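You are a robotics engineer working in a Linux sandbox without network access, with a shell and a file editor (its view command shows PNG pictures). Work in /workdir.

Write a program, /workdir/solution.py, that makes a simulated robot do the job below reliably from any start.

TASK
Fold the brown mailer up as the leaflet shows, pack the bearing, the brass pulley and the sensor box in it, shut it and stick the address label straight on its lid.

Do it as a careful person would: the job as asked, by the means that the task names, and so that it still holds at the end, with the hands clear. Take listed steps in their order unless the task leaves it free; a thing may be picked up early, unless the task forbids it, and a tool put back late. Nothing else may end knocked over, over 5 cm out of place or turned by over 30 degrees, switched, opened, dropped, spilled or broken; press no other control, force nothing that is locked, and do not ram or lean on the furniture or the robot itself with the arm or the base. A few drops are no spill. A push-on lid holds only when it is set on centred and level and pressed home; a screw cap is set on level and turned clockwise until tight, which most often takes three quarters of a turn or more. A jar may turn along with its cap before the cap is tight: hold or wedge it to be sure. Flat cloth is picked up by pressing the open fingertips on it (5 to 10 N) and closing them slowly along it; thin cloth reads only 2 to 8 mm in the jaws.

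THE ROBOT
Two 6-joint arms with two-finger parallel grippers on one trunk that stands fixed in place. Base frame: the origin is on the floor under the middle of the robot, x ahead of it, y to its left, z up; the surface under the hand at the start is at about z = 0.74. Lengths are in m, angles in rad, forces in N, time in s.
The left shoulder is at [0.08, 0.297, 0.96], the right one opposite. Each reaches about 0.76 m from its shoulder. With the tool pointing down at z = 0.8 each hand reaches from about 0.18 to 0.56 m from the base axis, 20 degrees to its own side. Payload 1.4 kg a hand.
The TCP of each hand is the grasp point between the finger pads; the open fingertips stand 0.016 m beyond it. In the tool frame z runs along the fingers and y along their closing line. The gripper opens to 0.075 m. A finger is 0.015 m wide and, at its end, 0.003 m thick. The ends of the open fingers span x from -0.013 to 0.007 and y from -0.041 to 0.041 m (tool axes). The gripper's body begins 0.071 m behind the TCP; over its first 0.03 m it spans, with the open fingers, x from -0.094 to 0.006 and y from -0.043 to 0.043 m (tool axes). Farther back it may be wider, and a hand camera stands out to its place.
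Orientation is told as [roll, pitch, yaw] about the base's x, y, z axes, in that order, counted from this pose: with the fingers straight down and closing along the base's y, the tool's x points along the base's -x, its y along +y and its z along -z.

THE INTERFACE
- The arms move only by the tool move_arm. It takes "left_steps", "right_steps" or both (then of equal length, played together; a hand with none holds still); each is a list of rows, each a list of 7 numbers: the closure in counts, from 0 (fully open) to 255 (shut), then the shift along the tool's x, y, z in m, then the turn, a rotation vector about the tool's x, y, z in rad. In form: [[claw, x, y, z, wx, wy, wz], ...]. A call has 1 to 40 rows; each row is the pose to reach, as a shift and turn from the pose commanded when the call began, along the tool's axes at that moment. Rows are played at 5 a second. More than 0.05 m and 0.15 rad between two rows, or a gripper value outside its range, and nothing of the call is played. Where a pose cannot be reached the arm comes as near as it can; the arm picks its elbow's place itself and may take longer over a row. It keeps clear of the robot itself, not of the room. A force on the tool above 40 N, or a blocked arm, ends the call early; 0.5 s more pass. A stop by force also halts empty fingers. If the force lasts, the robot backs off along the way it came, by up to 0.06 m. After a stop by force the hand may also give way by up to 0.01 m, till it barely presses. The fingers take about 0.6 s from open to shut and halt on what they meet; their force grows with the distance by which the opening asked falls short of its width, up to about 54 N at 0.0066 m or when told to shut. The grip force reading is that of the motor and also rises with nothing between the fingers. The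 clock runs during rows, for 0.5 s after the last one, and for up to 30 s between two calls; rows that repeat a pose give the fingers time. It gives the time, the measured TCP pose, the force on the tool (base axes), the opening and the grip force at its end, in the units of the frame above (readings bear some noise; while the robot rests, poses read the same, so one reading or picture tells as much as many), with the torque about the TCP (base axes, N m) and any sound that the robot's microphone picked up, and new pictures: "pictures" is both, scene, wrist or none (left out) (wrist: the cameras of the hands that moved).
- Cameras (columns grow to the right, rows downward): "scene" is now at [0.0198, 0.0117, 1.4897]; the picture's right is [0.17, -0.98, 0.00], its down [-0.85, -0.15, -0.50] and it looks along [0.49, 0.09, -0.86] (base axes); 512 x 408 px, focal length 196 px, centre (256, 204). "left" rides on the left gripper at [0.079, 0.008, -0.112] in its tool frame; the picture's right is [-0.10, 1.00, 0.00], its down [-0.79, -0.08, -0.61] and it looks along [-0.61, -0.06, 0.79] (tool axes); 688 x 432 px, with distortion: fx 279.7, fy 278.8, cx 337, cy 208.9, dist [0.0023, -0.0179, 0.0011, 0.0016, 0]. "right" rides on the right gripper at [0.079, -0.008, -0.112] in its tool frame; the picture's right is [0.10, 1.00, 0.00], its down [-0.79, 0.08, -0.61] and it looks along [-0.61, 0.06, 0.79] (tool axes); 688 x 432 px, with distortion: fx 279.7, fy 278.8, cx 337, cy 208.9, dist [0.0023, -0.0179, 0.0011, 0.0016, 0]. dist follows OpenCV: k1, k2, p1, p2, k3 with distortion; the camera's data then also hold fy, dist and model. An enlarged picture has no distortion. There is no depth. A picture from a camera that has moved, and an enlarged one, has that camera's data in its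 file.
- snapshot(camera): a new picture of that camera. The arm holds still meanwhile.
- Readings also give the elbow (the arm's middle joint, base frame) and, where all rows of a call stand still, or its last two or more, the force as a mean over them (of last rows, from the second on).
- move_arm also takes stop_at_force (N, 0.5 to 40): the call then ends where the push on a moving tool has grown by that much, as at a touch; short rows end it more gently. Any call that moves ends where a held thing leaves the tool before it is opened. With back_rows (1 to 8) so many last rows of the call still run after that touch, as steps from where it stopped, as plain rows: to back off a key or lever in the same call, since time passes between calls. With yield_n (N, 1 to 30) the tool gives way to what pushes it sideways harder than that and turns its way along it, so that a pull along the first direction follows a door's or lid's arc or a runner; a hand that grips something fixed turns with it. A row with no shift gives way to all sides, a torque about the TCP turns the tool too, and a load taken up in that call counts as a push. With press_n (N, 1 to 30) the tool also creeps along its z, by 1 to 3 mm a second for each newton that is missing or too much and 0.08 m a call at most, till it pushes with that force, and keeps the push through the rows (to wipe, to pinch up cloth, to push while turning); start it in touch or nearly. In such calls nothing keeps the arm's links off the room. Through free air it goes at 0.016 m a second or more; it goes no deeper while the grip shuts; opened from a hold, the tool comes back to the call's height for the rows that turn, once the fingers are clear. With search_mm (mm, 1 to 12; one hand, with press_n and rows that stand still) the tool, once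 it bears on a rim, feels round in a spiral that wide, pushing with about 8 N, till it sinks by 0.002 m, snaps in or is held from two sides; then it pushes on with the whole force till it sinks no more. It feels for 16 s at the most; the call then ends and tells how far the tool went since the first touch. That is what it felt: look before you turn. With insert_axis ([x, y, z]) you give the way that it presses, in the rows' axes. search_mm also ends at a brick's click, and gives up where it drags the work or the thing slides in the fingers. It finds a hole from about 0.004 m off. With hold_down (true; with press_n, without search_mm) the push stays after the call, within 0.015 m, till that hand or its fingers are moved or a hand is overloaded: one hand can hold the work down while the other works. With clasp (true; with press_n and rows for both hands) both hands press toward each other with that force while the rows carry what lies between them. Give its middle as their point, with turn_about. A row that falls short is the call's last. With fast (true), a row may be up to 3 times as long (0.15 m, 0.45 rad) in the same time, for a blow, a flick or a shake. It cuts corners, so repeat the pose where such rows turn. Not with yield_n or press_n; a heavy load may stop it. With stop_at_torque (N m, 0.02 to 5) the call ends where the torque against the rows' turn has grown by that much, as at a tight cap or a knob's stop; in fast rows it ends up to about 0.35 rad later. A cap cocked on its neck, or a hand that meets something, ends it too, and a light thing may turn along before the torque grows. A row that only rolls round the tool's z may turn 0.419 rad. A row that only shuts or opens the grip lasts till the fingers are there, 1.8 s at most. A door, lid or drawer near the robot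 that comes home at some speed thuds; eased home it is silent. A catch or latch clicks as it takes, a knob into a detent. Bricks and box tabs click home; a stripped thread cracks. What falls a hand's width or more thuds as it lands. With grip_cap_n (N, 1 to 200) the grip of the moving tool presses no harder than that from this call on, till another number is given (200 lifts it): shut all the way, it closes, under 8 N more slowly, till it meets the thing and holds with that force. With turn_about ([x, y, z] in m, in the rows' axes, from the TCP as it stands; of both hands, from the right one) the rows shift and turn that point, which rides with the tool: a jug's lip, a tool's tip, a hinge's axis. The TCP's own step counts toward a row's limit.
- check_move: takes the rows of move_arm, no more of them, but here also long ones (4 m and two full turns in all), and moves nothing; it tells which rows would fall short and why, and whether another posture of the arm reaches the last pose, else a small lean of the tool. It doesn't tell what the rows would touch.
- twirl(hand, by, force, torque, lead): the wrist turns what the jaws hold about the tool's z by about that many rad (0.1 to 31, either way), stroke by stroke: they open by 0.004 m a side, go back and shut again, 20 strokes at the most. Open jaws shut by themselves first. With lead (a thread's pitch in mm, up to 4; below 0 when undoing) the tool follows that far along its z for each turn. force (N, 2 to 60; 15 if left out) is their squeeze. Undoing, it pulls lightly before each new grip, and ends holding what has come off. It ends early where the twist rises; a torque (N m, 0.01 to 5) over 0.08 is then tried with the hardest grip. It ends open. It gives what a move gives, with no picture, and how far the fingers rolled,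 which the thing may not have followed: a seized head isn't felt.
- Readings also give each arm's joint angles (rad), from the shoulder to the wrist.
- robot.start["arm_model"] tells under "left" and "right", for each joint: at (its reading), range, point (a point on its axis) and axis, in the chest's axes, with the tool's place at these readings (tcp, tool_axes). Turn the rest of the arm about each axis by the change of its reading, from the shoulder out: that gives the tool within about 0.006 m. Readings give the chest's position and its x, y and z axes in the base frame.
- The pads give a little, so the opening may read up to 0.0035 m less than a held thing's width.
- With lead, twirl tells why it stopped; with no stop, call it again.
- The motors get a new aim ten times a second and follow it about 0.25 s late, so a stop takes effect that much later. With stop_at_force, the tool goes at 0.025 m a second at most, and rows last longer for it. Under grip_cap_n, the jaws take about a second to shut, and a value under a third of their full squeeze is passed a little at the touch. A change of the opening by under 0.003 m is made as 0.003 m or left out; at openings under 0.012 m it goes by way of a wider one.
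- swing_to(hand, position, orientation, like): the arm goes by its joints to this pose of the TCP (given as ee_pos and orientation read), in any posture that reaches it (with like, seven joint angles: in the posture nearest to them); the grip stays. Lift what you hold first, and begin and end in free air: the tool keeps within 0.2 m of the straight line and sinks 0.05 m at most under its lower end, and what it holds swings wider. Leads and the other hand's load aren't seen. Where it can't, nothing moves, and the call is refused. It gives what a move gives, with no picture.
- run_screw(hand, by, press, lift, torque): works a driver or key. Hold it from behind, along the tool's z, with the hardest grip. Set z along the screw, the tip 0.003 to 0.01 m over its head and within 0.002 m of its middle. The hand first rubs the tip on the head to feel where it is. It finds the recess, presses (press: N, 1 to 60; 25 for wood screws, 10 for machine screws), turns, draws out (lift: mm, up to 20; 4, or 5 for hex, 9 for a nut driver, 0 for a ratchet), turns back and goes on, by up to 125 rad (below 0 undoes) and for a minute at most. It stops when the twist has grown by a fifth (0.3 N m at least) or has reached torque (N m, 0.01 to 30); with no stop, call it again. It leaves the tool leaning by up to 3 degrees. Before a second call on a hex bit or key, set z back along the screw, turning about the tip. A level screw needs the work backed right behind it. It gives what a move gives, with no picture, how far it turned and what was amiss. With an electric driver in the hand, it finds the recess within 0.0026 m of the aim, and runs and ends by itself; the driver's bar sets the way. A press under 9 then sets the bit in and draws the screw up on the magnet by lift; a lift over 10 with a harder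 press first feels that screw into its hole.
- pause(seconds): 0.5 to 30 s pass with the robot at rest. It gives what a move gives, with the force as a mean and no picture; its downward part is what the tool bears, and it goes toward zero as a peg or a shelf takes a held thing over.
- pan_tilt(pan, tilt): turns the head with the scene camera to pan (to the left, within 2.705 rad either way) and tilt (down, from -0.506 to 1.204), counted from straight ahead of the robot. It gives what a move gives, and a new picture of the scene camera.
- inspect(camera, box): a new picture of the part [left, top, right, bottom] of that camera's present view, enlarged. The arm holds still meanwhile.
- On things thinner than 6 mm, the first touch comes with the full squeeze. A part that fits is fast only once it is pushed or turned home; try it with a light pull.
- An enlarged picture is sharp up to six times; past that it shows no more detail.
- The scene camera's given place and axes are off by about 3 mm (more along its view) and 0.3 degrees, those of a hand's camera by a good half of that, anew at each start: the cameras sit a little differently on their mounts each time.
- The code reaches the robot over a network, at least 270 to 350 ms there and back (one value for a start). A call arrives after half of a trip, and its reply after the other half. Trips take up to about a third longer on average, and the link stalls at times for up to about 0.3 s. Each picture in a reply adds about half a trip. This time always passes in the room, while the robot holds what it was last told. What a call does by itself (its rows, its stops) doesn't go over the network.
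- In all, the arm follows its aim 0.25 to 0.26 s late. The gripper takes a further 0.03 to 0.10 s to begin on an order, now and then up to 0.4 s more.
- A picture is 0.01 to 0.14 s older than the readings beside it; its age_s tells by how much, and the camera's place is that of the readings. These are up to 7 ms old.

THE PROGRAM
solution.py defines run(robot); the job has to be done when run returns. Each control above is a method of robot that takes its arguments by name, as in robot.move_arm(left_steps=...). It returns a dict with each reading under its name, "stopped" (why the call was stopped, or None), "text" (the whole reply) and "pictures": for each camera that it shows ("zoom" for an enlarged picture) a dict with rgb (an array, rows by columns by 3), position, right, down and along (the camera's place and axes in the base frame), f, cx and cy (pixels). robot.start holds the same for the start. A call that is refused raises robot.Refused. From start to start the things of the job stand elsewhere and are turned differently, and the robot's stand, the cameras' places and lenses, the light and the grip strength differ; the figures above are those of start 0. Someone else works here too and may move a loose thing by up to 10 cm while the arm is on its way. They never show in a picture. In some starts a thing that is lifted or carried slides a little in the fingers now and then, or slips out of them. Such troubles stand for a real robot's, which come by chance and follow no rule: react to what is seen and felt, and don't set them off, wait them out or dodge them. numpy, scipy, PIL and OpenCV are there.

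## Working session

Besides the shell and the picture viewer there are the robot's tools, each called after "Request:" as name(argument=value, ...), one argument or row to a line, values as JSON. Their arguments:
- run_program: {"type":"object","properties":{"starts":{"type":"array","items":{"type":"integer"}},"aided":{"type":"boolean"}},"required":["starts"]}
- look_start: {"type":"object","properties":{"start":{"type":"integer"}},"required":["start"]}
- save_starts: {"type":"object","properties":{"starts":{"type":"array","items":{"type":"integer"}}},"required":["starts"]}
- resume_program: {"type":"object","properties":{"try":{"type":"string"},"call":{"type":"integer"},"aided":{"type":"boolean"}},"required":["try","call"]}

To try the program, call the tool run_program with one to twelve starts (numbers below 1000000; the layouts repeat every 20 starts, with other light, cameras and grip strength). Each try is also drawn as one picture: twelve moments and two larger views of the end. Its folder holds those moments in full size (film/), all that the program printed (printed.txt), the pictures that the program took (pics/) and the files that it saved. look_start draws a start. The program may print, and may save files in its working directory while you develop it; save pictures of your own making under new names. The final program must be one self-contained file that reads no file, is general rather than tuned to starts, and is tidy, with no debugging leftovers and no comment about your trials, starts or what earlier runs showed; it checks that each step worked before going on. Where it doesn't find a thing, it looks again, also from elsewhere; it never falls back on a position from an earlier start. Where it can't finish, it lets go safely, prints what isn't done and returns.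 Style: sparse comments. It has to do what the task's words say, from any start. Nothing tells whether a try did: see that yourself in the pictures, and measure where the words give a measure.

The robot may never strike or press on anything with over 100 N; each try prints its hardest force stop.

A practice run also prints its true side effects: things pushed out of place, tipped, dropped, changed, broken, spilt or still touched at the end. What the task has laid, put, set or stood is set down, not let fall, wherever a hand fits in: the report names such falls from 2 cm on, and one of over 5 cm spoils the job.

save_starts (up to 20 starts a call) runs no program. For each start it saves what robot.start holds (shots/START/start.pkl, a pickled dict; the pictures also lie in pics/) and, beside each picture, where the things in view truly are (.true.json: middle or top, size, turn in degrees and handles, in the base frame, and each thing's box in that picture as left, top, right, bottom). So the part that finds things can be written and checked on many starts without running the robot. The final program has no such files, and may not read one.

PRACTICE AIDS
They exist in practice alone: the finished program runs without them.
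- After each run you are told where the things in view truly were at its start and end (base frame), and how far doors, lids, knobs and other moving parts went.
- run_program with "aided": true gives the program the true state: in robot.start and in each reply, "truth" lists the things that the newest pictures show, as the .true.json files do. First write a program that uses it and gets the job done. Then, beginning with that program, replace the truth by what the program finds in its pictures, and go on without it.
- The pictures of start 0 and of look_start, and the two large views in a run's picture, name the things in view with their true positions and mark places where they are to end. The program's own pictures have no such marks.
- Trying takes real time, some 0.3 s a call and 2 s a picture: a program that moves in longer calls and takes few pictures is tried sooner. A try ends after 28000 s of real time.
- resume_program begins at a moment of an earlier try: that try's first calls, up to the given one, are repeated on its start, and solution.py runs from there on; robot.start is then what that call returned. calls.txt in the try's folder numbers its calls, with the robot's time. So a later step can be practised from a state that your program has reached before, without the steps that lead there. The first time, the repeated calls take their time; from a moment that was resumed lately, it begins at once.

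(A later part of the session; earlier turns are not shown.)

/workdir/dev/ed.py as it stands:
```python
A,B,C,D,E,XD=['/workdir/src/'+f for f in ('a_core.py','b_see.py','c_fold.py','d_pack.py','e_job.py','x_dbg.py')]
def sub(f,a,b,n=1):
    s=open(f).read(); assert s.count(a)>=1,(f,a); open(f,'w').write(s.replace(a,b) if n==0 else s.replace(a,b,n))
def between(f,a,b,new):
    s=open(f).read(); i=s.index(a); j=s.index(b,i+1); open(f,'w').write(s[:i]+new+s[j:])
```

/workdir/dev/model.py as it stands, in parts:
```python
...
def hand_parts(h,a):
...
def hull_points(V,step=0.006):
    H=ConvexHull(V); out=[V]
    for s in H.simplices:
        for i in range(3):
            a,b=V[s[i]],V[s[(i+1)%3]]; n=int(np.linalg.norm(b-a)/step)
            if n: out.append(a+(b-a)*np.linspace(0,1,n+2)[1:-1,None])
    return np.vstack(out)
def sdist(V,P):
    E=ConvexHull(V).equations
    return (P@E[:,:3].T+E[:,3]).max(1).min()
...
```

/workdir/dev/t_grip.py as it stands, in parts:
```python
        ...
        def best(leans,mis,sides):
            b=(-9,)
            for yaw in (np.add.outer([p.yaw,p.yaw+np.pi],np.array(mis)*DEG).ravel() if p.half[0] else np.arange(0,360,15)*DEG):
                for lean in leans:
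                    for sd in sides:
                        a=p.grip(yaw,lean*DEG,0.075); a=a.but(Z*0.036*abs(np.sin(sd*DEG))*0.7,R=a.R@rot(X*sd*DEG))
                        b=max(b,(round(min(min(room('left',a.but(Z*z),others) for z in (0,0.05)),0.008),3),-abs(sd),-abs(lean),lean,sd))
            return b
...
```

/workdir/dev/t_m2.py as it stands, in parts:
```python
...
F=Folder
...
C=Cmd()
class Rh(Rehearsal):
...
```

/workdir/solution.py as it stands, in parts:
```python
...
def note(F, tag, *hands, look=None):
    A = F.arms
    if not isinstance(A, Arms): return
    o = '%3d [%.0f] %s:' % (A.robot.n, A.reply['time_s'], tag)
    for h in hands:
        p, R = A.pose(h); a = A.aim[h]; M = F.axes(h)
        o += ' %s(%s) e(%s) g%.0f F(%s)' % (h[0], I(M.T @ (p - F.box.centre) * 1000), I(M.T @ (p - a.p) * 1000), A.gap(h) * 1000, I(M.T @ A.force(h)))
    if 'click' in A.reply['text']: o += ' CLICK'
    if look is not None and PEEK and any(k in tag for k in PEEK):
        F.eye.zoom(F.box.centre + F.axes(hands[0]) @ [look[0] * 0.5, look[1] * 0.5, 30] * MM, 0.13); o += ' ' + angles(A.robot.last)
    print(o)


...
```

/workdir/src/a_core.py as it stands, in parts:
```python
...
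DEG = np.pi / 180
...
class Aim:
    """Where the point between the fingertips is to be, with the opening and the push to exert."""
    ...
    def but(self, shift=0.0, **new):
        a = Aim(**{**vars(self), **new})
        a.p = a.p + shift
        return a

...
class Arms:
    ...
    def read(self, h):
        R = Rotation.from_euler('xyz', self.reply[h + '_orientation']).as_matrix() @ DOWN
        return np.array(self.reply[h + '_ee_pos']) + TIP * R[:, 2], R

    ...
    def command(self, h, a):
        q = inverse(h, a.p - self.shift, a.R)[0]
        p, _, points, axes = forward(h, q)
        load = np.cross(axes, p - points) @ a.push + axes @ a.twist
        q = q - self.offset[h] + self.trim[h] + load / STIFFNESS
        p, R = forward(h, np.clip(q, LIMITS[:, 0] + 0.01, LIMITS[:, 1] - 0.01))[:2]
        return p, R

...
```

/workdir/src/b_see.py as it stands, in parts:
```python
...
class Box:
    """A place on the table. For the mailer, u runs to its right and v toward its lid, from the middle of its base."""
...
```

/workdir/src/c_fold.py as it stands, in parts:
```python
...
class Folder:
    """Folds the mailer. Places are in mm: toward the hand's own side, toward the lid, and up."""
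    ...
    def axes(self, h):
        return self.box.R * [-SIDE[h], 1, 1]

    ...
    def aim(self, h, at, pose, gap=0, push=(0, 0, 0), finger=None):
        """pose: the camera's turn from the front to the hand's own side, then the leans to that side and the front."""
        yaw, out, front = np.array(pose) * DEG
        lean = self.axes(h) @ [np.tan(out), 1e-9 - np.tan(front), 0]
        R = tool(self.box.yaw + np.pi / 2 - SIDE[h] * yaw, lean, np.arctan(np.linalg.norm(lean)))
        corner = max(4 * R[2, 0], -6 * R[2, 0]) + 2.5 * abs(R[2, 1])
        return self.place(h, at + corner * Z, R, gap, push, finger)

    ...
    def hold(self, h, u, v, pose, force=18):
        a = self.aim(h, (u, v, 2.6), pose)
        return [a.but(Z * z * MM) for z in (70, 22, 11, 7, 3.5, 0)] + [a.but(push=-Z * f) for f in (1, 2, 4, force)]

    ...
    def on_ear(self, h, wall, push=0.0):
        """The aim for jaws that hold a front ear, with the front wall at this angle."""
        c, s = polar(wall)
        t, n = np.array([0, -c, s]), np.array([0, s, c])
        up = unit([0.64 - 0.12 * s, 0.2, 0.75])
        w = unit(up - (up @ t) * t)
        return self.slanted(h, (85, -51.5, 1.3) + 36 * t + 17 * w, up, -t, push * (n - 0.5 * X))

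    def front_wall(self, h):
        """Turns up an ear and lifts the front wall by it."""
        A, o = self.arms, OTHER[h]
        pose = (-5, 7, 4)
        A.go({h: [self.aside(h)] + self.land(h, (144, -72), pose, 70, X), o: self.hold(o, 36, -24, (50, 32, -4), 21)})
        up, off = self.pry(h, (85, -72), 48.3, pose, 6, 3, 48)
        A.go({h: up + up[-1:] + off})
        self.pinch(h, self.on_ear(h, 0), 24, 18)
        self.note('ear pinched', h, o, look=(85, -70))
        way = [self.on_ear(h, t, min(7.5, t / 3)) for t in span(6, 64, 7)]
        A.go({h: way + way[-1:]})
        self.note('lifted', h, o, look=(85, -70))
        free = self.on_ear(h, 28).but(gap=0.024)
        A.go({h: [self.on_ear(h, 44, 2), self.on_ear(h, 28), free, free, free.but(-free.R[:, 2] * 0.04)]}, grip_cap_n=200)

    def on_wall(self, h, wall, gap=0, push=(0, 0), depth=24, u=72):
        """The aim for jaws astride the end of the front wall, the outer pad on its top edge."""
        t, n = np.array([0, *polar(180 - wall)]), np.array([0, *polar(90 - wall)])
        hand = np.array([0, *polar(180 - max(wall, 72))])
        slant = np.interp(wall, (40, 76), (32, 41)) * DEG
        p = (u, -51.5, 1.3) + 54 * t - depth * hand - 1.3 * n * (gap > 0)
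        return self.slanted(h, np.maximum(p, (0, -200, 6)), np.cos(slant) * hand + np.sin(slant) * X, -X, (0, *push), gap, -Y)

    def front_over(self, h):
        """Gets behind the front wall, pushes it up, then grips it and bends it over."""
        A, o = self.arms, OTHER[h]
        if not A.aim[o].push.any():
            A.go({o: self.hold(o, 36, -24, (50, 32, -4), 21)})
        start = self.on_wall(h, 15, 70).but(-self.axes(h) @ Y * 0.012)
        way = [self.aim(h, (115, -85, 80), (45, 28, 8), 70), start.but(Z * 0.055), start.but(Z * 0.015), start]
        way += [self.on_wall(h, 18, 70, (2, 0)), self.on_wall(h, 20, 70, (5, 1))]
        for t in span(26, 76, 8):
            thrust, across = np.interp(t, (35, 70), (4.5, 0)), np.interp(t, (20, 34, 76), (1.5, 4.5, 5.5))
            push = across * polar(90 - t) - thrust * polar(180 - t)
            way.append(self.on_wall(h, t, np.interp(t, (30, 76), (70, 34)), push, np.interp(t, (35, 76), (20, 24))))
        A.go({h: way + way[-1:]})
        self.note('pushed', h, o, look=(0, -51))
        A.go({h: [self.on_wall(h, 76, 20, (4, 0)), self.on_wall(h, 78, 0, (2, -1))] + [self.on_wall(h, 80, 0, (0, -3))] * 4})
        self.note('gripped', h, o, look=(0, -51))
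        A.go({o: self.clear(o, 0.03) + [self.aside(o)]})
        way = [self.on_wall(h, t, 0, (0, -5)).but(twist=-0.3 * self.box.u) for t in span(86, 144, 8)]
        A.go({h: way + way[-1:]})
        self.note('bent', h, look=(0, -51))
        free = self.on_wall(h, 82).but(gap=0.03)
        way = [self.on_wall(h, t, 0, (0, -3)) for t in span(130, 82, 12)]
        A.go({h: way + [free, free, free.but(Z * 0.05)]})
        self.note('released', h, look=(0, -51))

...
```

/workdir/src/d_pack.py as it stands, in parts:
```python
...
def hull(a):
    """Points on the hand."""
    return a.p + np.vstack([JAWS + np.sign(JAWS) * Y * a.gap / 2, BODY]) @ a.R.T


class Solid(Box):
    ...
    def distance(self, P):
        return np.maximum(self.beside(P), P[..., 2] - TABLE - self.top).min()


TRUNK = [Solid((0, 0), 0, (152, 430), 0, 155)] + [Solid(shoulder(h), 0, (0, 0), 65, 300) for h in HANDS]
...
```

View /workdir/runs/087_start6/pics/000_scene.png

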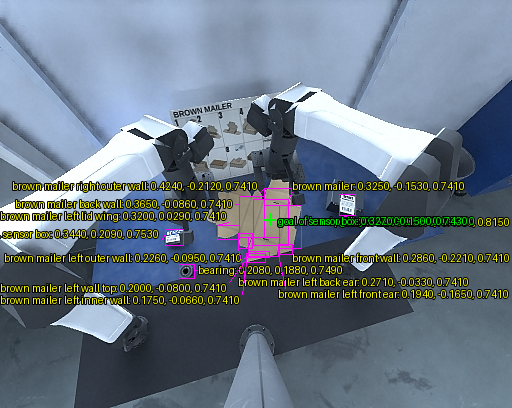

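```bash
cd /workdir/dev; cat > t_m4.py <<'E'
from t_m2 import *
exec(open('model.py').read())
def apart(a,b):
    pa,pb=hand_parts('left',a),hand_parts('right',b); best=(9,)
    for k,V in pa.items():
        P=hull_points(V,0.012)
        for k2,V2 in pb.items():
            if np.linalg.norm(V.mean(0)-V2.mean(0))<0.22: best=min(best,(sdist(V2,P),k+'/'+k2))
    return '%.0f %s'%(best[0]*1000,best[1])
def trunk(h,a):
    P=hull(Aim(*C.command(h,a),a.gap)); return min(s.distance(P) for s in TRUNK)*1000
if __name__=='__main__':
  for bx in ((.30,.07,-82),(.355,.03,-90)):
    f=Folder(None,Box(bx[:2],bx[2]*DEG)); print(bx)
    for lp in ((50,32,-4),(60,34,-4),(70,34,0)):
        L=f.hold('left',36,-24,lp,21)[-1]
        for pose in ((-5,7,4),(-5,7,-4),(-5,7,-10),(0,7,-10)):
            a0=f.aim('right',(144,-72,-3),pose,70,(0,0,-4),X); a1=f.aim('right',(85+32,-72,36),pose,70,(-5,0,0),X)
            print(' ',lp,'%.0f'%trunk('left',L),pose,'trunk %.0f %.0f'%(trunk('right',a0),trunk('right',a1)),'hands',apart(L,a0),'|',apart(L,a1), '| ear',apart(L,f.on_ear('right',64)),'| wall',apart(L,f.on_wall('right',76,34)))
    print('  ear',[round(trunk('right',f.on_ear('right',t,min(7.5,t/3)))) for t in (0,20,40,64)],'wall',[round(trunk('right',a)) for a in (f.on_wall('right',15,70).but(-f.box.v*0.012),f.on_wall('right',20,70,(5,1)),f.on_wall('right',50,50,(4,2)))])
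E
python3 t_m4.py
```

```text
(0.3, 0.07, -82)
  (50, 32, -4) 8 (-5, 7, 4) trunk -12 -4 hands 38 body/f2+1 | 28 body/f2+1 | ear 91 f1-1/body | wall 51 body/f3-1
  (50, 32, -4) 8 (-5, 7, -4) trunk 7 9 hands 39 body/f2+1 | 22 body/f2+1 | ear 91 f1-1/body | wall 51 body/f3-1
  (50, 32, -4) 8 (-5, 7, -10) trunk 21 21 hands 38 f2-1/f2+1 | 18 body/f2+1 | ear 91 f1-1/body | wall 51 body/f3-1
  (50, 32, -4) 8 (0, 7, -10) trunk 18 20 hands 38 f2-1/f2+1 | 14 body/f2+1 | ear 91 f1-1/body | wall 51 body/f3-1
  (60, 34, -4) 13 (-5, 7, 4) trunk -12 -4 hands 37 body/f2+1 | 26 body/f2+1 | ear 79 body/body | wall 46 body/f3-1
  (60, 34, -4) 13 (-5, 7, -4) trunk 7 9 hands 39 f2-1/f2+1 | 21 body/f2+1 | ear 79 body/body | wall 46 body/f3-1
  (60, 34, -4) 13 (-5, 7, -10) trunk 21 21 hands 40 f2-1/f2+1 | 18 body/f2+1 | ear 79 body/body | wall 46 body/f3-1
  (60, 34, -4) 13 (0, 7, -10) trunk 18 20 hands 39 f2-1/f2+1 | 16 body/f2+1 | ear 79 body/body | wall 46 body/f3-1
  (70, 34, 0) 10 (-5, 7, 4) trunk -12 -4 hands 38 body/f2+1 | 23 body/f2+1 | ear 63 body/body | wall 41 body/f3-1
  (70, 34, 0) 10 (-5, 7, -4) trunk 7 9 hands 37 f2-1/f2+1 | 20 body/f2+1 | ear 63 body/body | wall 41 body/f3-1
  (70, 34, 0) 10 (-5, 7, -10) trunk 21 21 hands 40 body/f2+1 | 18 body/f2+1 | ear 63 body/body | wall 41 body/f3-1
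  (70, 34, 0) 10 (0, 7, -10) trunk 18 20 hands 39 f2-1/f2+1 | 16 body/f2+1 | ear 63 body/body | wall 41 body/f3-1
  ear [13, 33, 53, 80] wall [-13, 25, 32]
(0.355, 0.03, -90)
  (50, 32, -4) 85 (-5, 7, 4) trunk 24 33 hands 38 body/f2+1 | 28 body/f2+1 | ear 91 f1-1/body | wall 51 body/f3-1
  (50, 32, -4) 85 (-5, 7, -4) trunk 44 51 hands 39 body/f2+1 | 22 body/f2+1 | ear 91 f1-1/body | wall 51 body/f3-1
  (50, 32, -4) 85 (-5, 7, -10) trunk 58 63 hands 38 f2-1/f2+1 | 18 body/f2+1 | ear 91 f1-1/body | wall 51 body/f3-1
  (50, 32, -4) 85 (0, 7, -10) trunk 56 61 hands 38 f2-1/f2+1 | 14 body/f2+1 | ear 91 f1-1/body | wall 51 body/f3-1
  (60, 34, -4) 92 (-5, 7, 4) trunk 24 33 hands 37 body/f2+1 | 26 body/f2+1 | ear 79 body/body | wall 46 body/f3-1
  (60, 34, -4) 92 (-5, 7, -4) trunk 44 51 hands 39 f2-1/f2+1 | 21 body/f2+1 | ear 79 body/body | wall 46 body/f3-1
  (60, 34, -4) 92 (-5, 7, -10) trunk 58 63 hands 40 f2-1/f2+1 | 18 body/f2+1 | ear 79 body/body | wall 46 body/f3-1
  (60, 34, -4) 92 (0, 7, -10) trunk 56 61 hands 39 f2-1/f2+1 | 16 body/f2+1 | ear 79 body/body | wall 46 body/f3-1
  (70, 34, 0) 89 (-5, 7, 4) trunk 24 33 hands 38 body/f2+1 | 23 body/f2+1 | ear 63 body/body | wall 41 body/f3-1
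  (70, 34, 0) 89 (-5, 7, -4) trunk 44 51 hands 37 f2-1/f2+1 | 20 body/f2+1 | ear 63 body/body | wall 41 body/f3-1
  (70, 34, 0) 89 (-5, 7, -10) trunk 58 63 hands 40 body/f2+1 | 18 body/f2+1 | ear 63 body/body | wall 41 body/f3-1
  (70, 34, 0) 89 (0, 7, -10) trunk 56 61 hands 39 f2-1/f2+1 | 16 body/f2+1 | ear 63 body/body | wall 41 body/f3-1
  ear [43, 64, 87, 117] wall [33, 47, 55]
```

```bash
cd /workdir; python3 - <<'E'
exec(open('/workdir/dev/ed.py').read())
sub(C,"        pose = (-5, 7, 4)\n","        pose = (-5, 7, -7)\n")
sub(C,"(50, 32, -4)","(58, 34, -4)",0)
sub(C,"push=(0, 0), depth=24, u=72):","push=(0, 0), depth=24, u=72, least=72):")
sub(C,"max(wall, 72))","max(wall, least))")
sub(C,"start = self.on_wall(h, 15, 70).but(-self.axes(h) @ Y * 0.012)","start = self.on_wall(h, 15, 70, least=88).but(-self.axes(h) @ Y * 0.018)")
sub(C,"self.aim(h, (115, -85, 80), (45, 28, 8), 70)","self.aim(h, (115, -75, 80), (45, 28, -2), 70)")
sub(C,"way += [self.on_wall(h, 18, 70, (2, 0)), self.on_wall(h, 20, 70, (5, 1))]","way += [self.on_wall(h, 18, 70, (2, -0.5)), self.on_wall(h, 20, 70, (5, 1))]")
E
cd dev; cat > t_m5.py <<'E'
from t_m2 import *
f=Folder(None,Box((.3,.07),-82*DEG))
for a in (f.on_wall('right',15,70).but(-f.box.v*.012),f.on_wall('right',15,70,least=88).but(-f.box.v*.018),f.on_wall('right',18,70)):
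    y=a.R[:,1]*np.sign(a.R[:,1]@-f.box.v); print(np.round((a.p+y*0.035-f.box.centre)@f.axes('right')*1000), np.round((a.p-y*0.035-f.box.centre)@f.axes('right')*1000))
for b in ((.30,.07,-82),):
    print(b); Rh(Box(b[:2],b[2]*DEG),[(F.front_wall,'right'),(F.front_over,'right'),(F.back_wall,'right')],0.016)
E
python3 t_m5.py; python3 t_plan.py 6 | cut -c1-250
```

```text
[  72. -109.    6.] [ 72. -42.  28.]
[  72. -121.    6.] [ 72. -51.   8.]
[ 72. -96.   6.] [ 72. -29.  28.]
(0.3, 0.07, -82)
   front_wall 1 right aim 2/11 trunk 14 pt 6 reach 0.74
   front_wall 1 left aim 9/10 trunk 12 pt 4 reach 0.52
   front_wall 2 right aim 0/15 trunk 15 pt 6 reach 1.03
   front_wall 3 right aim 8/10 trunk 12 pt 6 reach 0.87
   front_wall 4 right aim 5/11 trunk 13 pt 6 reach 0.80
   front_over 1 right aim 3/15 trunk 4 pt -5 reach 0.49
   back_wall 8 right aim 9/11 trunk 8 pt 11 reach 0.31
   back_wall 10 right aim 8/11 trunk 5 pt 11 reach 0.27
   back_wall 11 right aim 0/5 trunk 7 pt 11 reach 0.29
6 {'walls': '320 150 -90', 'right': '395 30 -90', 'left': '405 -10 -90'} space 5 18 18 351 160 t 10.9
   stay  | s sp 16 g(86 15 0 75)->(500 420 0) | b sp 12 g(-41 -25 0 75)->(360 440 0) | p sp 14 g(357 15 0 75)->(560 340 0) rooms 23 16 30 t 9.4
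    [21: turn -60/-60 clear 49/4 -79 206 -40 0;138 -58 0 0] t 2.0
```

```bash
cd /workdir; python3 - <<'E'
exec(open('/workdir/dev/ed.py').read())
sub(C,"least=88).but(-self.axes(h) @ Y * 0.018)","least=82).but(-self.axes(h) @ Y * 0.010)")
E
./mk rub 'PEEK=("wall down","top bent","light","dragged","rolled","hard","flap held","wing squeezed","entered","home","lifted")'; sed -i 's/if look is not None and PEEK/if look is not None and PEEK/' solution.py
```

```text
(no output)
```

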